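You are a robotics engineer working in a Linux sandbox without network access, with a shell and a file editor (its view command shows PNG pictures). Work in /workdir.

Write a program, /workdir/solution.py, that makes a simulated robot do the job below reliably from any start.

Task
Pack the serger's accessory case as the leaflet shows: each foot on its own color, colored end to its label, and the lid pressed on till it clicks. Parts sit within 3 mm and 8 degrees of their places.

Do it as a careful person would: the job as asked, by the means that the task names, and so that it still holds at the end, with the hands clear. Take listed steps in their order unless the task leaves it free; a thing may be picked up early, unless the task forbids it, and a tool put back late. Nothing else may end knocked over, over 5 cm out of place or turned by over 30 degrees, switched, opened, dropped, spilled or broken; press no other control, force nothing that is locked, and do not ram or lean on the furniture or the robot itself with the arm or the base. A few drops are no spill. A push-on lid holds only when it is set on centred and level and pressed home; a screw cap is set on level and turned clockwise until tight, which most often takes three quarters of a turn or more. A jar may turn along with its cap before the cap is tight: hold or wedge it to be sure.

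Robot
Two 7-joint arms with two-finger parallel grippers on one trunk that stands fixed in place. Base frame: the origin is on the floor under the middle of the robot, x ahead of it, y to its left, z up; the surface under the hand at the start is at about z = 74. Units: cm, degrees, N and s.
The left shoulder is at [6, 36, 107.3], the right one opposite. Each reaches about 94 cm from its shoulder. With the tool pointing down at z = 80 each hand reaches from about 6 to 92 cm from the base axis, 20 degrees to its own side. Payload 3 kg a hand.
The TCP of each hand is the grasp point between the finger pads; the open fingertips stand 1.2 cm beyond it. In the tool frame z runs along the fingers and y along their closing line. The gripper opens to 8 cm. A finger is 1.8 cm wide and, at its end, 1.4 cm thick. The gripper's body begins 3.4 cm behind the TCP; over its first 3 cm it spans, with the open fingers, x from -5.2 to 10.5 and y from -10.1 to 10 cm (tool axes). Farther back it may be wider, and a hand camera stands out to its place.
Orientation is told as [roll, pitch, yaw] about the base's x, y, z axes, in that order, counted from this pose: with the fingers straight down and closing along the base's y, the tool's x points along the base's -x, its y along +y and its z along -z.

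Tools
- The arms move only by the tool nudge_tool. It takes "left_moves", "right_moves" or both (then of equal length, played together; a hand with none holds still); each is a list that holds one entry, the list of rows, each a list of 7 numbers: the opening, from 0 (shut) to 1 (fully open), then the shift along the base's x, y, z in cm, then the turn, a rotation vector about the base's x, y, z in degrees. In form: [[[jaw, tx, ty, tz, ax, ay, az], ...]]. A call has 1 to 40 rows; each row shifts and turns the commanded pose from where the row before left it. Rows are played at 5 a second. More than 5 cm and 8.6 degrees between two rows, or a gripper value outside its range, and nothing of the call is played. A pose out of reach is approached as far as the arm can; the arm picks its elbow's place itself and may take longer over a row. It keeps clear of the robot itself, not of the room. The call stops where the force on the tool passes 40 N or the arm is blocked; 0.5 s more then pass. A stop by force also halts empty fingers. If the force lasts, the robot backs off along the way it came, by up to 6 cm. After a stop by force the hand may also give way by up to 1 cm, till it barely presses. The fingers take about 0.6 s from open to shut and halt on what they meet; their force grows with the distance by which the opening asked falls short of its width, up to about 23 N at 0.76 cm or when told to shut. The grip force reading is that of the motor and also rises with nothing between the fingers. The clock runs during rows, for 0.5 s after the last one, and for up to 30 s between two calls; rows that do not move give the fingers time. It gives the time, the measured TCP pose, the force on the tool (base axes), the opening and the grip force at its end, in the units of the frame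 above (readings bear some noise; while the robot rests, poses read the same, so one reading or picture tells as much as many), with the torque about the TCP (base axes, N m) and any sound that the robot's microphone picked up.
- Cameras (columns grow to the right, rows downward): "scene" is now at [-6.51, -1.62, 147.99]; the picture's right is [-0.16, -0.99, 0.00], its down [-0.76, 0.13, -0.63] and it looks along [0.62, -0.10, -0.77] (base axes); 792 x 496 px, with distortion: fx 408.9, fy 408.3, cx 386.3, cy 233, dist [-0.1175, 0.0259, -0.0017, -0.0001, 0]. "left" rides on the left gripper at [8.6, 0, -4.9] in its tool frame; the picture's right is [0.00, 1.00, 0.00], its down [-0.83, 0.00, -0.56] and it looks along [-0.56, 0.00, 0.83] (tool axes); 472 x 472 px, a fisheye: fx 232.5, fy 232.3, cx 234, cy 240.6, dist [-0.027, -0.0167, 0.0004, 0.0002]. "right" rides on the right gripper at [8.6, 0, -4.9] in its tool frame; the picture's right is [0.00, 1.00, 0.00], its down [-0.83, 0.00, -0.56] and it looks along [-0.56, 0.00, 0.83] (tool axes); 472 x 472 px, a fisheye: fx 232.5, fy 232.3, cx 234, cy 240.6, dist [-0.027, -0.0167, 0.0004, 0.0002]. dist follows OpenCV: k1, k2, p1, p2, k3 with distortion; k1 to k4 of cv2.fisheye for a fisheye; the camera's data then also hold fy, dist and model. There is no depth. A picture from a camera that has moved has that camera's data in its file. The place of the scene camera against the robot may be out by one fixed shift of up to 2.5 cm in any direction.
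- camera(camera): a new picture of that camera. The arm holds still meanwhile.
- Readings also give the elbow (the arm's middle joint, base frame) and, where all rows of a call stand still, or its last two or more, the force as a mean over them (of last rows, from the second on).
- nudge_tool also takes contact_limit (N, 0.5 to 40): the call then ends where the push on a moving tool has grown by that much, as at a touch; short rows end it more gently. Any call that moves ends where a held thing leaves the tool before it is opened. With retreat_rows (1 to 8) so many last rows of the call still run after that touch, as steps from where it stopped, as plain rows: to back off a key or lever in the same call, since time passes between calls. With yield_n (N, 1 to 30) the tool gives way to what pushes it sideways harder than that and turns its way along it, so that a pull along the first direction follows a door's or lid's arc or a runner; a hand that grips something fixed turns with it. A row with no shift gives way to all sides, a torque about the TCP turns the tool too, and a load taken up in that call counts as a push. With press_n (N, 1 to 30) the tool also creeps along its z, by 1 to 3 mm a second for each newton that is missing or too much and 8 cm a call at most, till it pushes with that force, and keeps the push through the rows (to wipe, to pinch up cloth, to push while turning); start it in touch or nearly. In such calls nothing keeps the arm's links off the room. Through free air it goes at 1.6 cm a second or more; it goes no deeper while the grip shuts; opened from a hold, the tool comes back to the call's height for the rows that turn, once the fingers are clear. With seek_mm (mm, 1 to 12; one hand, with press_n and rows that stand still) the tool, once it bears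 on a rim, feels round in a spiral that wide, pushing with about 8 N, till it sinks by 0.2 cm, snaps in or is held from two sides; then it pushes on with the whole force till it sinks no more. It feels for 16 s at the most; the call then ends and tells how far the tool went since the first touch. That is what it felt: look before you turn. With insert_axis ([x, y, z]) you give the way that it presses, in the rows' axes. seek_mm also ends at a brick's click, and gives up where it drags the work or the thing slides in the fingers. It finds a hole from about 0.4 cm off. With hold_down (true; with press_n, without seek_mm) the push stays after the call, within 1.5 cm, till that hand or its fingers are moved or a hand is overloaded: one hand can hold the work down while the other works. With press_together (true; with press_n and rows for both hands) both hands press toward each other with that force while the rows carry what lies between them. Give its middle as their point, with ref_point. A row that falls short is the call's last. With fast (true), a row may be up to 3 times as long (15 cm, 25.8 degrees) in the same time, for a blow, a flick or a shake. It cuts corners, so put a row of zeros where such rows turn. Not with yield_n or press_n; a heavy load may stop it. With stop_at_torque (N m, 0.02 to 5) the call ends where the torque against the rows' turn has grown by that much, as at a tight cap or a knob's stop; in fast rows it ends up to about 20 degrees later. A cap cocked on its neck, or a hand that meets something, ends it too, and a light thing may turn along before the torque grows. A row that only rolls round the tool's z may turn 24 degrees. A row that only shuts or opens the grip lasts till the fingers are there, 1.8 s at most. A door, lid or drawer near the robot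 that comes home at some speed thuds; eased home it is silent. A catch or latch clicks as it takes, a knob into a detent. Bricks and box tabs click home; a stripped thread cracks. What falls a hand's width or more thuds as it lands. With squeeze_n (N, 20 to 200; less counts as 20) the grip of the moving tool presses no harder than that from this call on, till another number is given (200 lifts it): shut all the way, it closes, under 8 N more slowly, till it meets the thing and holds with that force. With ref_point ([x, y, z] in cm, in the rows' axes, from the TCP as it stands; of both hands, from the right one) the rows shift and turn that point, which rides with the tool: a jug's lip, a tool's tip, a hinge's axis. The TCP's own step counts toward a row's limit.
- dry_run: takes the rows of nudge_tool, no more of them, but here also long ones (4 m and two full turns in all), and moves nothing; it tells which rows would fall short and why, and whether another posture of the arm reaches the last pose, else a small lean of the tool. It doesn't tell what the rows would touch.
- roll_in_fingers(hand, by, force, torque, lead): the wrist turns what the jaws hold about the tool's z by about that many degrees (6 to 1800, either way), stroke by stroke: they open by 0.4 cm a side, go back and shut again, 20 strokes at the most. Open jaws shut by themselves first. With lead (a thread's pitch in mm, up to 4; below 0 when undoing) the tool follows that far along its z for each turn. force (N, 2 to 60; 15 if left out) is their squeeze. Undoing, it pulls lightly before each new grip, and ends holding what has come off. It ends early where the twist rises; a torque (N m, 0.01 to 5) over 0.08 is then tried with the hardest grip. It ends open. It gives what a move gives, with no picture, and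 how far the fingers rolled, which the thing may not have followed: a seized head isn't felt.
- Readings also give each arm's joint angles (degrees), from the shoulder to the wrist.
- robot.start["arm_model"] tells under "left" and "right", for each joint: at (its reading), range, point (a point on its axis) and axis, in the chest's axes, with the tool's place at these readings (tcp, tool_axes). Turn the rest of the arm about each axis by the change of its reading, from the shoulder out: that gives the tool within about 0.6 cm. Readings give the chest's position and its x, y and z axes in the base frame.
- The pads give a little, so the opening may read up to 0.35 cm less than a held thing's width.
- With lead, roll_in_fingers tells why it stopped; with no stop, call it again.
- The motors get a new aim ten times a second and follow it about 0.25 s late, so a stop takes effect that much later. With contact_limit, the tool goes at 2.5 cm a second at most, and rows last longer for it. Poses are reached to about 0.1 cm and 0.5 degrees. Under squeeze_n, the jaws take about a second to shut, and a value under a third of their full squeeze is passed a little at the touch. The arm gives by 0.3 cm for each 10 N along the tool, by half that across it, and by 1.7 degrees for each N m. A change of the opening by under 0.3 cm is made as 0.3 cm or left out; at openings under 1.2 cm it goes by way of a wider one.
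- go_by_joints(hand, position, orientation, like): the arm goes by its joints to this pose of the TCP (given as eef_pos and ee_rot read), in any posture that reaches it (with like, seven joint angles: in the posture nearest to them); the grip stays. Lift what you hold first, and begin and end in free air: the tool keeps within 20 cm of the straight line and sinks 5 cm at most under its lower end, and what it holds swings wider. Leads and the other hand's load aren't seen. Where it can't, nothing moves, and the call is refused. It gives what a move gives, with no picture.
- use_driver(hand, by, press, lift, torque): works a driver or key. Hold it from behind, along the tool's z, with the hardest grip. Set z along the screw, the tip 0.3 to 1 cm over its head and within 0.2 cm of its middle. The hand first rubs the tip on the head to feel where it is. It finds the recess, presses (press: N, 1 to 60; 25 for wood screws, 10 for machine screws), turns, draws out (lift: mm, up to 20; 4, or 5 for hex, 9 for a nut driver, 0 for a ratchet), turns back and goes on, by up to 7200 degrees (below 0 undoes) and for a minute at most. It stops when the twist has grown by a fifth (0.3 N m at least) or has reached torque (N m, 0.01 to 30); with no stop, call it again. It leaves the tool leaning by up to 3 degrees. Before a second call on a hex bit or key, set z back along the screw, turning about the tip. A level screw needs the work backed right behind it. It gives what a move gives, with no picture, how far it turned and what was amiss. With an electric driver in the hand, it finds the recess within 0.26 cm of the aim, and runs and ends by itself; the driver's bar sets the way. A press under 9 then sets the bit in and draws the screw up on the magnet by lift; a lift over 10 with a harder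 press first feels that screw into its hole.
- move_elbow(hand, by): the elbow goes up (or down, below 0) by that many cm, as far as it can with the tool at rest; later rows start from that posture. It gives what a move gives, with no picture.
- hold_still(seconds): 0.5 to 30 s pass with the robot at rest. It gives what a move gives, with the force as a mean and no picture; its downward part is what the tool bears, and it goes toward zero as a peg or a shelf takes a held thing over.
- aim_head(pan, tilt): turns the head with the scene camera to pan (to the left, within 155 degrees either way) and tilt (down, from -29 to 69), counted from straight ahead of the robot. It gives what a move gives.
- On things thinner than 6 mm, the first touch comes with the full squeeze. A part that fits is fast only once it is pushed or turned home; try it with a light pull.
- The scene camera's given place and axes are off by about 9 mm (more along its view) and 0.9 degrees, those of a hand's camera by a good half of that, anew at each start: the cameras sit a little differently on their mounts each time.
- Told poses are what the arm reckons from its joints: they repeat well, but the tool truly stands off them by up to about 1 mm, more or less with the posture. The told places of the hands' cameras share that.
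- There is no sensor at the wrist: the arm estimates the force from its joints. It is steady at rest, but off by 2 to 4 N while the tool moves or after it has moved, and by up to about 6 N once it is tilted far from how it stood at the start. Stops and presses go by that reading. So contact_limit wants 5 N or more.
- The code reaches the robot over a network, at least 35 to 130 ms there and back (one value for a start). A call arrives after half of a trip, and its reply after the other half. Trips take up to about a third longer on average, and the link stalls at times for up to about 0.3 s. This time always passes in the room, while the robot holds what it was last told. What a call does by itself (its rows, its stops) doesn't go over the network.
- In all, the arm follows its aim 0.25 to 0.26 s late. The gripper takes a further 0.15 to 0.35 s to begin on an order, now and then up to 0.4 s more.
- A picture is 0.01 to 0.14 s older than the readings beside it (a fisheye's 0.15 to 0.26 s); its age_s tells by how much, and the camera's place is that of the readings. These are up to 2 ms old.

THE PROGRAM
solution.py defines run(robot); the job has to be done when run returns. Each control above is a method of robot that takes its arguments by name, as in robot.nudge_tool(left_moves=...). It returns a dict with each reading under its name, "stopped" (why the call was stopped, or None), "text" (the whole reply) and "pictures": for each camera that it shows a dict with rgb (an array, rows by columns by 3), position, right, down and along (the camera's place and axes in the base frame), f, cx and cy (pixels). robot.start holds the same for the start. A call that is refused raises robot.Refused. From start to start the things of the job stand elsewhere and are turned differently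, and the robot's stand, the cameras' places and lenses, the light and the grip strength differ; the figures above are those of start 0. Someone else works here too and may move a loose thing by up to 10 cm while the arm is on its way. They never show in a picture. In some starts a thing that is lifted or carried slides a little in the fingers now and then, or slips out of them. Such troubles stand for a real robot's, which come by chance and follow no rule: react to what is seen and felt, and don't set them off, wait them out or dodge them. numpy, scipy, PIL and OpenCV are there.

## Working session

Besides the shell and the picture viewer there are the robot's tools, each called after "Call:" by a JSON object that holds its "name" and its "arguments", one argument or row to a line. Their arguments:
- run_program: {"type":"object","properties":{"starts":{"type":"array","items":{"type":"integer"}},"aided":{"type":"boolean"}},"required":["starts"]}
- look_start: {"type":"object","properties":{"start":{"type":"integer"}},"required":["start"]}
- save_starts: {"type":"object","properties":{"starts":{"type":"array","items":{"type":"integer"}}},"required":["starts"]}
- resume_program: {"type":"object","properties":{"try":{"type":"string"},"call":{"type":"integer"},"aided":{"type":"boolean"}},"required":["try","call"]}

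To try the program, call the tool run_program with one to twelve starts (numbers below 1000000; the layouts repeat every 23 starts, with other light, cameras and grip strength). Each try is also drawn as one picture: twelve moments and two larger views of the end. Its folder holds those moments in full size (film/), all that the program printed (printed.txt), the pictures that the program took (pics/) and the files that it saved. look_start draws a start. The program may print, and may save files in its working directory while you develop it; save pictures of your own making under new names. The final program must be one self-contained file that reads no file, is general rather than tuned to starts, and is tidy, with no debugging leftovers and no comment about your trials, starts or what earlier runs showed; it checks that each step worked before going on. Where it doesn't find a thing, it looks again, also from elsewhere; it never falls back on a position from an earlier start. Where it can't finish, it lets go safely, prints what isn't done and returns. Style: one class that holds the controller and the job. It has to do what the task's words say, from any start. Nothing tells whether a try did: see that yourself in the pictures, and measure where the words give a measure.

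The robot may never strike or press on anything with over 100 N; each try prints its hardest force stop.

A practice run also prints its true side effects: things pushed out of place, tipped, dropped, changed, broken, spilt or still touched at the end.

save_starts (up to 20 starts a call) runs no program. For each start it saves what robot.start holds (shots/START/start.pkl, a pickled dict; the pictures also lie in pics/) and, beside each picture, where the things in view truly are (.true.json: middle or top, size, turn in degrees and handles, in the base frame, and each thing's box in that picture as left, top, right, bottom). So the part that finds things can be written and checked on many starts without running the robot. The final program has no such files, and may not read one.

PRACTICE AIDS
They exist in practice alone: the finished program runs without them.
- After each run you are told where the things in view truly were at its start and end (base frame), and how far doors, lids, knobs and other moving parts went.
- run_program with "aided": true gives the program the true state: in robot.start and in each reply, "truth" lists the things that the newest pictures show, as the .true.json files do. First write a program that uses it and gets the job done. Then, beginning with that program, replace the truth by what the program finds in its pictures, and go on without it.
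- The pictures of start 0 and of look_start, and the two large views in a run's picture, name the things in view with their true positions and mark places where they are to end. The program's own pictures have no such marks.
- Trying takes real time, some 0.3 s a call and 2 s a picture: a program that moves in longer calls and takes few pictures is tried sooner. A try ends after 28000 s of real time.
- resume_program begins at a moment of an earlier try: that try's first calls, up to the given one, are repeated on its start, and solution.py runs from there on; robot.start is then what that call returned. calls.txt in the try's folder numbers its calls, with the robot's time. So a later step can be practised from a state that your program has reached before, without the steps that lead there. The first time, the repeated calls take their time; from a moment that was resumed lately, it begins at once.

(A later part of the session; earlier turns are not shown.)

```bash
cd /workdir && cat src/c_vision.py
```

```text
# ------------------------------------------------------------------------------------------------ vision

MOUNT = pose_from_axes(Y, unit(np.array([-0.827, 0, -0.562])), unit(np.array([-0.562, 0, 0.827])), (8.6, 0, -4.88))


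# Per material: its hue as log(red / green) and log(blue / green), the spread along and across that hue,
# and its log brightness with that one's spread.
SHADES = {'table': (0.16, -0.24, 0.06, 0.02, 4.5, 0.45), 'mat': (-0.3, -0.09, 0.05, 0.05, 3.6, 0.6),
          'wood': (0.23, -0.34, 0.07, 0.025, 4.7, 0.45), 'felt': (0.05, 0.0, 0.05, 0.05, 3.6, 0.45),
          'white': (0.0, -0.01, 0.04, 0.04, 4.6, 0.45), 'steel': (0.0, -0.03, 0.09, 0.08, 4.3, 0.55),
          'black': (0.02, -0.03, 0.12, 0.07, 2.8, 0.5), 'cream': (0.1, -0.42, 0.08, 0.03, 4.4, 0.55),
          'brass': (0.27, -1.1, 0.27, 0.13, 4.1, 0.7), 'pink': (0.54, 0.23, 0.06, 0.04, 4.5, 0.6),
          'red': (1.05, -0.06, 0.3, 0.09, 4.2, 0.8), 'orange': (0.67, -0.73, 0.26, 0.13, 4.3, 0.8),
          'yellow': (0.29, -1.27, 0.38, 0.09, 4.3, 0.7), 'green': (-0.7, -0.64, 0.26, 0.09, 3.6, 0.8),
          'blue': (-0.38, 0.62, 0.21, 0.09, 3.9, 0.8), 'purple': (0.35, 0.69, 0.23, 0.06, 3.7, 0.8)}
ON_GROUND = (0.5, 0.5, 0.02, 0.1, 0.1, 4)
USUAL_TINT = np.array([0.07, -0.12])


def view_of(picture, mount, tint):
    """A hand camera's picture, with the tool's pose at that moment and the calibrated camera pose."""
    axes = Rotation.from_matrix(np.column_stack([picture['right'], picture['down'], picture['along']])).as_matrix()
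    tool = pose_from_axes(*axes.T, picture['position']) @ inv(MOUNT)
    rgb = np.asarray(picture['rgb'], np.float32)
    logs = np.log(cv2.GaussianBlur(rgb, (0, 0), 0.8) / np.exp(np.float32([tint[0], 0, tint[1]])) + 1.5)
    centre = np.array([picture['cx'], picture['cy']])
    rows, columns = np.indices(rgb.shape[:2])
    return Record(light=cv2.GaussianBlur((rgb / 255) ** 2.2, (0, 0), 0.6), brightness=logs.max(-1),
                  hue=logs[..., ::2] - logs[..., 1:2], likelihoods={}, backdrop={},
                  usable=((np.hypot(columns - centre[0], rows - centre[1]) < 222) & (rows < 375)).astype(np.uint8),
                  tool=tool, camera=tool @ mount, focus=np.array([picture['f'], picture['fy']]), centre=centre,
                  lens=np.r_[np.asarray(picture['dist'])[::-1], 1])


def project(view, points, camera=None):
    local = carry(inv(view.camera if camera is None else camera), points)
    off_axis = np.hypot(local[..., 0], local[..., 1]) + 1e-9
    bend = np.minimum(np.arctan2(off_axis, local[..., 2]), 1.4)
    return local[..., :2] * (bend * np.polyval(view.lens, bend * bend) / off_axis)[..., None] * view.focus + view.centre


def rays_of(view, pixels):
    flat = (pixels - view.centre) / view.focus
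    bend = radius = norm(flat, axis=-1, keepdims=True) + 1e-9
    for _ in range(5):
        bend = radius / np.polyval(view.lens, bend * bend)
    return np.concatenate([flat * np.sin(bend) / radius, np.cos(bend)], -1) @ view.camera[:3, :3].T


def sample(image, pixels):
    """The image's values at an array of pixel places."""
    rows = np.asarray(pixels, np.float32).reshape(-1, pixels.shape[-2], 2)
    values = cv2.remap(image, rows, None, cv2.INTER_LINEAR)
    return values.reshape(pixels.shape[:-1] + image.shape[2:])


def silhouette(view, bodies):
    """The pixels that show convex bodies, each given by its corners, with a rim round them."""
    covered = np.zeros_like(view.usable)
    for corners in bodies:
        points = (corners[:, None] + corners).reshape(-1, 3) / 2
        points = points[carry(inv(view.camera), points)[:, 2] > 0]
        if len(points):
            cv2.fillConvexPoly(covered, cv2.convexHull(project(view, points).round().astype(np.int32)), 1)
    return cv2.dilate(covered, np.ones((7, 7), np.uint8))


def screened(view, things):
    """The view without the pixels that show these models at these poses."""
    bodies = [carry(pose, rings.reshape(-1, 3)) for model, pose in things for _, rings in model.solids]
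    return Record(**{**vars(view), 'usable': view.usable & ~silhouette(view, bodies)})


def against_case(view, case):
    """The view, told where the case's own colours are, so that they do not pass for parts."""
    backdrop = {name: silhouette(view, [carry(case, rings[1]) for material, rings in CASE.solids if material == name])
                for name in set(CASE.materials) - {'wood'}}
    return Record(**{**vars(view), 'backdrop': {name: mask for name, mask in backdrop.items() if mask.any()}})


def likelihood(view, material):
    if material not in view.likelihoods:
        *hue, along, across, brightness, spread = SHADES[material]
        way = unit(np.array(hue))
        offsets = (view.hue - np.float32(hue)) @ np.float32([way, (-way[1], way[0])]).T
        variances = np.float32([along, across]) ** 2 + np.exp(-2 * view.brightness)[..., None]
        view.likelihoods[material] = ((1 + (offsets ** 2 / variances).sum(-1) / 8) ** -5 / np.sqrt(variances.prod(-1))
                                      * np.exp(-((view.brightness - brightness) / spread) ** 2 / 2))
    return view.likelihoods[material]


def evidence(view, material):
    """Per pixel, from -1 to 1: whether it shows this material rather than the table, the mat or the case."""
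    own = likelihood(view, material)
    rivals = {'table', 'mat', 'wood'} | ({'black', 'white'} if material in ('black', 'white') else set())
    other = 0.3 + sum(likelihood(view, name) for name in rivals - {material})
    other = other + sum(likelihood(view, name) * mask for name, mask in view.backdrop.items())
    verdict = (own - other) / (own + other)
    return (0.4 * verdict + 0.2 if material == 'steel' else verdict) * view.usable


def support(model, poses, view, maps):
    """For a stack of poses: the area (square cm) by which the picture speaks for each, and the area in sight."""
    eyes = carry(inv(poses), view.camera[None, :3, 3])
    sight = (eyes - model.skin).astype(np.float32)
    distances = norm(sight, axis=-1)
    areas = np.maximum((sight * model.facets).sum(-1), 0) * (distances.mean() / distances) ** 2 / distances
    ways, which = np.unique(np.round(unit(eyes[:, 0]) * 3), axis=0, return_inverse=True)
    areas *= np.array([exposed(model, tuple(way)) for way in ways])[which.ravel()]
    pixels = project(view, carry(poses, model.skin))
    total = sum((sample(maps[name], pixels[:, model.paint == name]) * areas[:, model.paint == name]).sum(1)
                for name in maps)
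    return total, (sample(view.usable, pixels) * areas).sum(1)


def evidence_maps(model, view):
    return {name: evidence(view, name) for name in set(model.paint)}


def agreement(model, pose, views):
    """From -1 to 1: how well the views show the model at this pose. What is out of sight counts for nothing."""
    total, area = np.sum([support(model, pose[None], view, evidence_maps(model, view)) for view in views], (0, 2))
    return total / (area + 1)


def climb(worth, spread, rounds=7, count=160):
    """The step of the highest worth, by drawing ever closer around the best draws."""
    random, step, spread = np.random.default_rng(0), np.zeros(len(spread)), np.array(spread, float)
    for _ in range(rounds):
        draws = np.vstack([step, step + random.normal(size=(count, len(step))) * spread])
        best = draws[np.argsort(-worth(draws))[:count // 8]]
        step, spread = best.mean(0), 0.7 * best.std(0) + 0.3 * spread
    return step


def patches(view, material, height):
    """Middles of the patches of a material, taken to lie at this height, with their areas; largest first."""
    mask = cv2.morphologyEx((evidence(view, material) > 0.2).astype(np.uint8), cv2.MORPH_OPEN, np.ones((2, 2)))
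    _, _, stats, middles = cv2.connectedComponentsWithStats(mask)
    rays, eye = rays_of(view, middles[1:]), view.camera[:3, 3]
    depths = (height - eye[2]) / np.minimum(rays[:, 2], -1e-3)
    areas = stats[1:, 4] * (depths / view.focus[0]) ** 2
    return [(eye + rays[i] * depths[i], areas[i]) for i in np.argsort(-areas) if rays[i, 2] < -0.4]


def search(thing, place, views, supports):
    """The pose that best explains a patch of the thing's mark near a place, and what speaks for that pose."""
    model, maps = thing.model, [evidence_maps(thing.model, view) for view in views]

    def worth(poses):
        return np.mean([support(model, poses, view, known)[0] for view, known in zip(views, maps)], 0)

    def varied(start, steps):
        poses = moved(start, np.c_[steps[:, :2], 0 * steps[:, 0]], steps[:, 2:])
        return settled(model, moved(poses, start[:3, :3] @ mark - poses[:, :3, :3] @ mark), supports)

    mark, slack, results = model.skin[model.paint == thing.mark].mean(0), 0.3 + 0.08 * model.high[0], []
    for roll, doubt in thing.rests:
        starts = pose_of(turn=np.outer(np.arange(0, 360, 15), Z)) @ pose_of(turn=X * roll)
        starts = settled(model, moved(starts, place - starts[:, :3, :3] @ mark), supports)
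        sight = place - views[0].camera[:3, 3]
        starts = settled(model, moved(starts, np.outer(carry(starts, mark[None])[:, 0, 2] - place[2], sight / sight[2])),
                         supports)
        first = worth(starts)
        rival = np.argmax(np.where(starts[:, :3, 0] @ starts[first.argmax(), :3, 0] < 0.5, first, -np.inf))
        for start in starts[[first.argmax(), rival]]:
            def tilt_worth(steps):
                return worth(varied(start, steps)) - 0.015 * norm(steps[:, 2:4], axis=1)
            step = climb(tilt_worth, (slack, slack, thing.tilt, thing.tilt, 12))[None]
            results.append((tilt_worth(step)[0] - doubt, varied(start, step)[0]))
    return max(results, key=lambda result: result[0])


def find_mat(views, near):
    maps = [evidence_maps(MAT, view) for view in views]

    def placed(steps):
        return pose_of(np.r_[near[:2], TABLE_TOP] + steps * (1, 1, 0), steps * Z)

    step = climb(lambda steps: sum(support(MAT, placed(steps), view, known)[0] for view, known in zip(views, maps)),
                 (8, 8, 5), rounds=9, count=64)
    return fit(MAT, placed(step), views, ON_GROUND, reaches=(8, 5, 3, 2))


def find_leaflet(views, mat):
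    """The leaflet's pose, from the white foot of its front page with bare table round it; None if there is none."""
    maps = [{'white': white, 'bare': -white} for white in (evidence(view, 'white') for view in views)]

    def placed(steps):
        return mat @ pose_of(X * (MAT.high[0] + 5) + steps * (1, 1, 0), steps * Z)

    def counted(steps):
        return sum(np.array(support(LEAFLET_FOOT, placed(steps), view, known)) for view, known in zip(views, maps))

    step = climb(lambda steps: counted(steps)[0], (3, 12, 4), rounds=10)
    total, area = counted(step[None])[:, 0]
    return fit(LEAFLET, placed(step), views, ON_GROUND, reaches=(5, 3, 2)) if total > 0.5 * area else None


def find_edges(model, pose, view, reach):
    """Model points on visible edges, each with the edge's normal in the picture and where it was found."""
    eye, points = view.camera[:3, 3], carry(pose, model.edges)
    pixels = project(view, points)
    normals = unit(project(view, carry(pose, model.edges + 0.01 * model.tangents)) - pixels)[:, ::-1] * (1, -1)
    (depth_a, face_a), (depth_b, face_b) = [cast(model, pose, eye, rays_of(view, pixels + side * normals))
                                            for side in (-0.6, 0.6)]
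    depth_a, depth_b = np.minimum(depth_a, 1e3), np.minimum(depth_b, 1e3)
    outline = abs(depth_a - depth_b) > 0.6
    seam = model.materials[model.owner[face_a]] != model.materials[model.owner[face_b]]
    crease = (model.planes[face_a, :3] * model.planes[face_b, :3]).sum(1) < 0.7
    on_surface = abs(np.minimum(depth_a, depth_b) - norm(points - eye, axis=1)) < 0.25
    keep = np.flatnonzero(on_surface & (outline | seam | crease) & (sample(view.usable, pixels) > 0))
    steps = np.arange(-reach - 1.5, reach + 1.6, 0.5)
    lines = pixels[keep, None] + normals[keep, None] * steps[:, None]
    if not len(keep):
        return Record(points=points[:0], normals=normals[:0], found=pixels[:0], weights=np.zeros(0))
    profile = sample(view.light, lines)
    slope = norm(profile[:, 2:] - profile[:, :-2], axis=-1)
    before, middle, after = slope[:, :-2], slope[:, 1:-1], slope[:, 2:]
    peaks = np.where((middle >= before) & (middle > after), middle, 0)
    best = (peaks * np.exp(-(steps[2:-2] / reach) ** 2)).argmax(1)
    before, peak, after = [values[np.arange(len(keep)), best] for values in (before, peaks, after)]
    offset = steps[2:-2][best] + 0.25 * np.clip((after - before) / (2 * peak - before - after + 1e-9), -1, 1)
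    return Record(points=model.edges[keep], normals=normals[keep], found=pixels[keep] + normals[keep] * offset[:, None],
                  weights=np.minimum(2 * peak / (profile.mean((1, 2)) + 0.01), 1) * np.where((outline | seam)[keep], 1, 0.6))


def edge_gaps(edges, pose, view, camera=None):
    return ((project(view, carry(pose, edges.points), camera) - edges.found) * edges.normals).sum(1)


def descend(gaps_of, weights, step, spread, reach):
    """Gauss-Newton steps on edge gaps, heedless of mistaken edges and held near zero by the spread."""
    for _ in range(3):
        gaps = gaps_of(step)
        slopes = np.array([gaps_of(step + nudge) - gaps for nudge in np.eye(len(step)) * 1e-3]) / 1e-3
        weighted = slopes * weights ** 2 / (1 + (gaps * 4 / reach) ** 2)
        step = step - np.linalg.solve(weighted @ slopes.T + np.diag(spread ** -2.0), weighted @ gaps + step / spread ** 2)
    return step


def fit(model, pose, views, spread, anchor=None, reaches=(5, 4, 3, 2, 2)):
    """Fits a pose to edges. It is held near the anchor by a spread for each of the anchor's own six axes."""
    anchor = pose if anchor is None else anchor

    def gaps_of(step):
        trial = anchor @ pose_of(step[:3], step[3:])
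        return np.concatenate([edge_gaps(edges, trial, view) for edges, view in zip(found, views)])

    for reach in reaches:
        found = [find_edges(model, pose, view, reach) for view in views]
        step = descend(gaps_of, np.concatenate([edges.weights for edges in found]),
                       np.r_[change(np.eye(4), inv(anchor) @ pose)], np.array(spread, float), reach)
        pose = anchor @ pose_of(step[:3], step[3:])
    return pose


def calibrate(views, mount, case, reaches=(16, 12, 9, 9, 6, 6, 4, 3, 2, 2)):
    """Fits the camera's place on the hand and the case's place on the mat to several views of the case."""
    def varied(step):
        return mount @ pose_of(step[:3], step[3:6]), moved(case, (*step[6:8], 0), Z * step[8])

    def gaps_of(step):
        new_mount, new_case = varied(step)
        return np.concatenate([edge_gaps(edges, new_case, view, view.tool @ new_mount)
                               for edges, view in zip(found, views)])

    for reach in reaches:
        found = [find_edges(CASE, case, view, reach) for view in views]
        weights = np.concatenate([edges.weights for edges in found])
        mount, case = varied(descend(gaps_of, weights, np.zeros(9), np.ones(9), reach))
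        for view in views:
            view.camera = view.tool @ mount
    return mount, case



def sharpness(model, pose, view):
    """From 0 to 1: the share of the model's visible edges that the picture shows just where they should be."""
    edges = find_edges(model, pose, view, 3)
    return (np.minimum(3 * edges.weights, 1) * (abs(edge_gaps(edges, pose, view)) < 1)).sum() / (len(edges.weights) + 5)


def tint_of(views, case):
    """The colour cast that is left in these views of the case's wood."""
    points, hues = carry(case, CASE.skin[(CASE.paint == 'wood') & (CASE.skin[:, 2] > 1.9)]), []
    for view in views:
        pixels = project(view, points)
        hues.append(sample(view.hue, pixels)[sample(view.usable, pixels) > 0])
    return np.median(np.vstack(hues), 0) - (0.22, -0.33)


def find_case(views):
    """The case's rough pose in views from high up, or None."""
    results = [search(EMPTY_CASE, place, [view], [(MAT, pose_of((*place[:2], TABLE_TOP)))])
               for view in views for place, area in patches(view, EMPTY_CASE.mark, TABLE_TOP + 2.9)[:8]
               if 1 < area < 16 and 30 < place[0] < 100 and abs(place[1]) < 40]
    worth, pose = max(results, key=lambda result: result[0], default=(0, None))
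    return pose if worth > 12 else None


def nearest_views(views, place, count):
    """The views that show a place best."""
    def flaw(view):
        pixel = project(view, place[None])
        return norm(view.camera[:3, 3] - place) + norm(pixel - view.centre) / 20 + 100 * (sample(view.usable, pixel)[0] == 0)
    return sorted(views, key=flaw)[:count]


def lies_level(model, pose, supports):
    """Whether the middle of the model is borne by the highest ground under it."""
    middle = carry(pose, (model.low + model.high) / 2)
    corners = carry(pose, model.corners)
    return ground_under(supports, (corners + middle) / 2).min() == ground_under(supports, corners).max()


def locate(thing, place, views, supports):
    """The thing's pose near a place, how much speaks for it, and whether it lies flat and right side up."""
    worth, pose = search(thing, place, views, supports)
    upward = abs(pose[2, :3]).argmax()
    middle = carry(pose, (thing.model.low + thing.model.high) / 2)
    turn = turn_between(pose[:3, upward] * np.sign(pose[2, upward]), Z)
    flat = settled(thing.model, (pose_of(middle, turn) @ pose_of(-middle) @ pose)[None], supports)[0]
    level = lies_level(thing.model, flat, supports)
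    if level:
        vertical = np.arange(3) == upward
        pose = fit(thing.model, flat, views[:1], np.r_[np.where(vertical, 0.02, 0.4), np.where(vertical, 5, 0.1)])
    return Record(pose=pose, worth=worth, flat=level and pose[2, 2] > 0.9)


def spot(thing, views, supports):
    """The likeliest sighting of a thing anywhere in these views, or None."""
    places, height = [], TABLE_TOP + 0.5 + thing.model.skin[thing.model.paint == thing.mark, 2].mean()
    size = norm(thing.model.facets[thing.model.paint == thing.mark], axis=1).sum() / 4
    seen = [(place, area) for view in views for place, area in patches(view, thing.mark, height)
            if 0.1 < area / size < 4 and 25 < place[0] < 100 and abs(place[1]) < 65]
    for place, _ in sorted(seen, key=lambda patch: abs(np.log(patch[1] / size))):
        if all(norm(place - other) > 3 for other in places):
            places.append(place)
    return max((locate(thing, place, nearest_views(views, place, 2), supports) for place in places[:5]),
               key=lambda sighting: sighting.worth, default=None)
```

```bash
cd /workdir && cat src/d_planning.py
```

```text
# ---------------------------------------------------------------------------------------------- planning

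SIDES = {'left': 1, 'right': -1}
PITCH_RANGE = (-27, 45)
HOVER = 3.2
APPROACH = 5.0


def shoulder(hand):
    return np.array([6, 36 * SIDES[hand], 107.3])


def upright(yaw, pitch=0.0, roll=0.0, place=(0, 0, 0)):
    """Tool poses with the fingers down: rolled, then pitched about their closing line. Pitch lifts the camera."""
    turns = [pose_of(turn=np.multiply.outer(amount, axis)) for amount, axis in ((yaw, Z), (roll, X), (pitch + 180, Y))]
    return pose_of(place) @ turns[0] @ turns[1] @ turns[2]


def posture(hand, tools):
    """The arm's stretch from shoulder to wrist and its bearing, the tool's swing from upright and the sideways part of
    that, the wrist's bend, and its twist from the middle of its range."""
    axis = tools[..., :3, 2]
    arm = tools[..., :3, 3] - 20.7 * axis - shoulder(hand)
    wrist = arm - 8.8 * unit(arm - (arm * axis).sum(-1, keepdims=True) * axis)
    stretch, outward, swing = norm(wrist, axis=-1), unit(arm * (1, 1, 0)), turn_between(-Z, axis)
    slope = np.arcsin(unit(wrist)[..., 2:]) - np.arccos(np.minimum(stretch / 78.6 + 6.07 / stretch, 1))[..., None] - 0.21
    yaw = heading(-(pose_of(turn=-swing) @ tools)[..., :3, 0])
    return Record(stretch=stretch, bearing=heading(arm), swing=swing, lean=abs((swing * outward).sum(-1)),
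                  bend=angle(outward * np.cos(slope) + Z * np.sin(slope), axis),
                  twist=((yaw - heading(arm)) * SIDES[hand] + 225) % 360 - 180)


def strain(hand, tools, longest=71.0):
    """A cost for coming near the arm's limits; infinite beyond them."""
    arm = posture(hand, tools)
    spare = 164 - abs(arm.twist)
    cost = (0.3 * np.maximum(arm.stretch - 68, 0) + 0.15 * np.maximum(31 - arm.stretch, 0)
            + 0.025 * np.maximum(45 - spare + arm.lean * 30 / np.maximum(arm.bend, 20), 0)
            + 0.04 * np.maximum(25 - arm.bend, 0))
    within = (arm.stretch > 24) & (arm.stretch < longest) & (spare > 8) & (tools[..., 1, 3] * SIDES[hand] > -26)
    return np.where(within, cost, np.inf)


def between(hand, start, goal):
    """Tool poses, a row apart, on the straight way to the goal. The wrist turns the way that it can."""
    first, last = posture(hand, start), posture(hand, goal)

    def poses(count):
        shares = np.linspace(0, 1, count + 1)
        swung = pose_of(start[:3, 3] + np.outer(shares, goal[:3, 3] - start[:3, 3]),
                        first.swing + np.outer(shares, last.swing - first.swing))
        twists = first.twist + shares * (last.twist - first.twist)
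        return swung @ upright(posture(hand, swung @ upright(0.0)).bearing + (twists - 45) * SIDES[hand])

    trial = poses(20)
    shifts, turns = change(trial[:-1], trial[1:])
    return poses(int(20 * max(norm(shifts, axis=1).max() / 4.4, norm(turns, axis=1).max() / 8)) + 1)[1:]


def room(points, obstacles):
    """For each set of points: how far it stays from the table and the obstacles, up to 2 cm."""
    gaps = np.minimum(points[..., 2] - TABLE_TOP, 2)
    low, high = points.min((0, 1)) - 2, points.max((0, 1)) + 2
    for model, pose in obstacles:
        corners = carry(pose, model.corners)
        if (corners.max(0) > low).all() and (corners.min(0) < high).all():
            near = ((points > corners.min(0) - 2) & (points < corners.max(0) + 2)).all(-1)
            gaps[near] = np.minimum(gaps[near], clearance(model, pose, points[near]))
    return gaps.min(-1)


def finger_points(tools, openings):
    side = FINGER.edges + np.multiply.outer(np.broadcast_to(openings, len(tools)) / 2, Y)[:, None]
    return carry(tools, np.concatenate([side, side * (1, -1, 1)], 1))


def hand_room(tools, openings, obstacles):
    """The room round the hand; its body needs more of it than the fingers do."""
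    return np.minimum(room(finger_points(tools, openings), obstacles), room(carry(tools, HAND.edges), obstacles) - 0.4)


def tightness(gaps, least, ample):
    return np.where(gaps < least, np.inf, np.maximum(ample - gaps, 0) / ample)


def best_first(costs, *penalties):
    """Indices from the lowest cost up. The penalties take long to reckon, so they are added a batch at a time."""
    order = np.argsort(costs)[:np.isfinite(costs).sum()]
    for start in range(0, len(order), 150):
        chosen = order[start:start + 150]
        totals = costs[chosen]
        for penalty in penalties:
            if len(chosen):
                totals = totals + penalty(chosen)
                chosen, totals = chosen[np.isfinite(totals)], totals[np.isfinite(totals)]
        yield from chosen[np.argsort(totals)]


def route(hand, start, goal, opening, load, obstacles):
    """A path with room all along it: straight if it can be, else over the top. None if there is none."""
    def gaps(tools):
        spare = hand_room(tools, opening, obstacles)
        if load:
            spare = np.minimum(spare, room(carry(tools @ load.held, load.thing.model.edges[::3]), obstacles))
        return spare

    ends = gaps(np.array([start, goal]))
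    detours = [[]] + [[moved(end, (-back, 0, max(start[2, 3], goal[2, 3]) + rise - end[2, 3])) for end in (start, goal)]
                      for back, rise in sorted(product((0, 6, 14), (0, 2, 5, 9, 15)), key=sum)]
    for detour in detours:
        corners = [start, *detour, goal]
        legs = [between(hand, a, b) for a, b in zip(corners, corners[1:])]
        path = np.concatenate([poses for leg in legs for poses in (leg, leg[-1:])])
        halfway = moved(path[:-1], *[part / 2 for part in change(path[:-1], path[1:])])
        checked = np.concatenate([path, halfway])
        needed = np.min([ends[i] - 0.1 + norm(checked[:, :3, 3] - end[:3, 3], axis=1) / 5
                         for i, end in enumerate((start, goal))], 0)
        if posture(hand, checked).stretch.max() < 71.8 and (gaps(checked) > np.minimum(needed, 1.2)).all():
            return path
    return None


def outlook(hand, tool, point, distance, opening, obstacles):
    """A tool pose, not far from the present one, from which the camera looks down on a point; None if there is none."""
    twist, pitch, bend, extra = combinations(range(-135, 136, 15), (0, -20, 15, 30), (-24, -12, 0, 10), (0, 3, 7))
    tools = upright(heading(point - shoulder(hand)) + (twist - 45) * SIDES[hand], pitch)
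    sights = (tools @ MOUNT @ pose_of(turn=np.outer(-bend, X)))[:, :3, 2]
    tools = moved(tools, point - sights * (distance + extra)[:, None] - (tools @ MOUNT)[:, :3, 3])
    costs = (strain(hand, tools) + abs(twist - posture(hand, tool).twist) / 200 + abs(twist - 45) / 400 + abs(pitch) / 60
             + np.maximum(angle(sights, -Z) - 22, 0) / 15 + abs(bend + 12) / 80 + extra / 6)
    return next((tools[i] for i in best_first(costs, lambda chosen: tightness(
        hand_room(tools[chosen], opening, obstacles), 1.2, 1.2))), None)


def backed_off(tools, distance):
    """The tool poses, drawn up as steeply as the pads' plane allows."""
    closing = tools[..., :3, 1]
    return moved(tools, distance * unit(Z - closing * closing[..., 2:]))


def square_grips(thing):
    """Grips across a flat-lying thing that leave the fingertips room to put it into its pocket."""
    side, play, spin, pitch, along = combinations((1, -1), (2.4, 1.2, 0.6), thing.spins, (-20, -10, 0, 10, 20),
                                                  thing.grips[:3])
    none = 0 * side
    return Record(side=side, play=play, spin=spin, pitch=pitch, along=along, axis=np.ones(len(side), int), skew=none,
                  roll=none, shift=none, reach=0.25,
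                  costs=abs(pitch) / 25 + 0.8 * abs(along - thing.grips[0]) + 0.5 / play)


def free_grips(thing, pose, random, count=40000):
    """Grips drawn at random: also by the ends, askew, tilted or off centre."""
    axis = random.choice(np.flatnonzero(abs(pose[2, :3]) < 0.7), count)
    skew, roll, shift = random.uniform(-1, 1, (3, count)) ** 3 * [np.where(axis, 75, 18), [16] * count, [3] * count]
    pitch, play = random.uniform(*PITCH_RANGE, count), random.choice((2.4, 1.2, 0.6), count)
    along = np.where(axis, random.choice(thing.grips, count), 0)
    return Record(side=random.choice((1, -1), count), play=play, spin=0 * play, pitch=pitch, along=along, axis=axis,
                  skew=skew, roll=roll, shift=shift, reach=0.5,
                  costs=(abs(pitch) / 60 + abs(along - thing.grips[0]) / 4 + 0.5 / play + abs(skew) / 25 + abs(roll) / 30
                         + abs(shift) / 3 + 0.6 * (axis == 0)))


def grasps(thing, pose, supports, grips):
    """For each grip: the tool's pose, its opening, and the thing's pose in the fingers once they have turned it square."""
    poses = pose @ pose_of(turn=np.outer(grips.spin, Z))
    across = grips.side[:, None] * poses[np.arange(len(poses)), :3, grips.axis]
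    middle = carry(poses, (np.outer(grips.along, X) + thing.grip_height * Z)[:, None])[:, 0]
    tools = upright(heading(across) - 90 + grips.skew, grips.pitch, grips.roll)
    tools = moved(tools, middle - 0.85 * tools[:, :3, 2] + 0.75 * tools[:, 2, :1] * tools[:, :3, 0])
    lowest = carry(tools, [(-0.9, 0, 1.22), (0.9, 0, 1.22)])[..., 2].min(1)
    tools = moved(tools, np.outer(middle[:, 2] - grips.reach - lowest, Z))

    def span(places):
        points = carry((inv(tools) @ places).astype(np.float32), outline)
        inside = np.where(abs(points[..., 0]) < 1.3, points[..., 1], 0)
        return inside.min(1), inside.max(1)

    outline = np.vstack([thing.model.corners, thing.model.edges]).astype(np.float32)
    outline = outline[outline[:, 2] > thing.grip_height - 0.65]
    outline = outline[np.unique(np.round(outline / (0.4, 0.2, 0.7)), axis=0, return_index=True)[1]]
    squared = pose_of(middle, turn_between(across, tools[:, :3, 1])) @ pose_of(-middle) @ poses
    (low, high), (first, last) = span(poses), span(squared)
    openings = np.minimum(high - low + grips.play + 2 * abs(grips.shift), 8)
    held = pose_of(np.outer(-(first + last) / 2, Y)) @ inv(tools) @ squared
    tools = tools @ pose_of(np.outer((low + high) / 2 + grips.shift, Y))

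    tips = carry(tools, np.stack([np.c_[x + 0 * openings, sign * (openings / 2 + y), 1.22 + 0 * openings]
                                  for x, y, sign in product((-1.1, 1.1), (-0.2, 1.6), (-1, 1))], 1))
    raised = np.maximum(0.2 - (tips[..., 2] - ground_under(supports, tips)).min(1), 0)
    lifts = pose_of(np.outer(raised, Z))
    costs = grips.costs + 4 * abs(across[:, 2] - tools[:, 2, 1]) + np.where(raised < 0.55, 3 * raised, np.inf)
    return Record(tools=lifts @ tools, openings=openings, widths=last - first, held=inv(lifts @ tools) @ tools @ held,
                  sweeping=abs(grips.skew) / 10 + abs(grips.shift) > 0.5, costs=costs)


def levelling_pitch(held):
    """The pitch of the tool that brings a held thing nearest to upright, and how far off that leaves it."""
    up = held[..., :3, 2]
    pitch = np.clip(np.degrees(np.arctan2(up[..., 0], -up[..., 2])), *PITCH_RANGE)
    return pitch, angle((upright(0.0, pitch) @ held)[..., :3, 2], Z)


def pick_penalties(thing, pose, options, obstacles):
    """Costs for a lack of room on the way down to a grasp, and for what the thing sweeps as the fingers move it."""
    def descent(distance):
        return lambda chosen: tightness(hand_room(backed_off(options.tools[chosen], distance), options.openings[chosen],
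                                                  [*obstacles, (thing.model, pose)]), 0.08, 0.4) / 2

    def sweep(chosen):
        points = thing.model.edges[::3]
        before = room(carry(pose[None], points) + 0.4 * Z, obstacles)
        after = room(carry(options.tools[chosen] @ options.held[chosen], points) + 0.4 * Z, obstacles)
        return np.where(options.sweeping[chosen] & (after < np.minimum(before, 0.1) - 0.1), np.inf, 0)

    return [descent(0), sweep, descent(1), descent(2.5), descent(APPROACH)]


def resting_place(hand, thing, held, opening, origin, seat, supports, obstacles):
    """A tool pose that sets a held thing down as upright as it can, on a free level place from which it can be seated."""
    x, y, yaw = combinations(range(40, 80, 3), range(-28, 37, 4), range(0, 360, 20))
    tools = upright(yaw, levelling_pitch(held)[0] + 0 * yaw)
    tools = moved(tools, np.c_[x, y, TABLE_TOP + 0 * x] - (tools @ held)[:, :3, 3])
    rests = pose_of((tools @ held)[:, :3, 3], np.outer(heading((tools @ held)[:, :3, 0]), Z))
    grips = upright(np.array([0.0, 180.0]), place=Z * (thing.grip_height + 1))
    onward = np.min([strain(other, rests @ grip, 69) + np.minimum(strain(other, seat @ grip), 4)
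                     for other in SIDES for grip in grips], 0)
    costs = (strain(hand, tools) + 2 * np.minimum(onward, 5) + np.maximum(abs(x - 54) - 10, 0) / 20
             + np.hypot(x - origin[0], y - origin[1]) / 60 + angle(rests[:, :3, 0], seat[:3, 0]) / 200)
    margin = thing.model.high[:2] + np.clip(13 - thing.model.high[:2].max(), 0, 3)
    plot = np.array([(*(margin * shares), 0) for shares in product(np.linspace(-1, 1, 7), repeat=2)])

    def free_and_level(chosen):
        points = carry(rests[chosen], plot)
        ground = ground_under(supports, points)
        lowest = np.minimum(carry(tools[chosen] @ held, thing.model.corners)[..., 2].min(1) - 0.1,
                            finger_points(tools[chosen], opening)[..., 2].min(1) - 0.25)
        tools[chosen, 2, 3] += ground.max(1) - lowest
        points[..., 2] = ground + 1
        usable = (np.ptp(ground, axis=1) == 0) & (ground.max(1) < TABLE_TOP + 1) & (points[..., 0].min(1) > 32)
        return np.where(usable, tightness(room(points, obstacles), 0.8, 0.8), np.inf)

    def roomy(chosen):
        later = np.min([room(carry(rests[chosen] @ grip, HAND.edges), obstacles) for grip in grips], 0)
        return tightness(hand_room(tools[chosen], opening, obstacles), 0.1, 0.2) + tightness(later, 1, 2)

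    return next((tools[i] for i in best_first(costs, free_and_level, roomy)), None)


def plans(thing, pose, flat, seat, supports, obstacles, active, tool, random):
    """Plans to take a thing to its seat, best first; then plans to put it where that will be possible."""
    for direct in (True, False, False, False)[not flat:]:
        options = grasps(thing, pose, supports, square_grips(thing) if direct else free_grips(thing, pose, random))
        count, goals = len(options.costs), seat @ inv(options.held)
        costs = np.concatenate([options.costs + strain(hand, options.tools, 71.0 if direct else 71.6)
                                + (strain(hand, goals, 70.3) if direct else levelling_pitch(options.held)[1] / 8)
                                + (angle(options.tools[:, :3, 0], tool[:3, 0]) / 400 if hand == active else 0.8)
                                for hand in SIDES])
        penalties = pick_penalties(thing, pose, options, obstacles)
        if direct:
            penalties.append(lambda chosen: tightness(hand_room(moved(goals[chosen], 0.3 * Z), options.widths[chosen] + 0.3,
                                                                obstacles), -0.1, 0.3))
        ranked = best_first(costs, *[lambda chosen, penalty=penalty: penalty(chosen % count) for penalty in penalties])
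        for i in islice(ranked, 10):
            hand, i = list(SIDES)[i // count], i % count
            goal = goals[i] if direct else resting_place(hand, thing, options.held[i], min(options.widths[i] + 1.5, 8),
                                                         pose[:3, 3], seat, supports, obstacles)
            if goal is not None:
                yield Record(thing=thing, hand=hand, direct=direct, grasp=options.tools[i], opening=options.openings[i],
                             width=options.widths[i], held=options.held[i], goal=goal)
```

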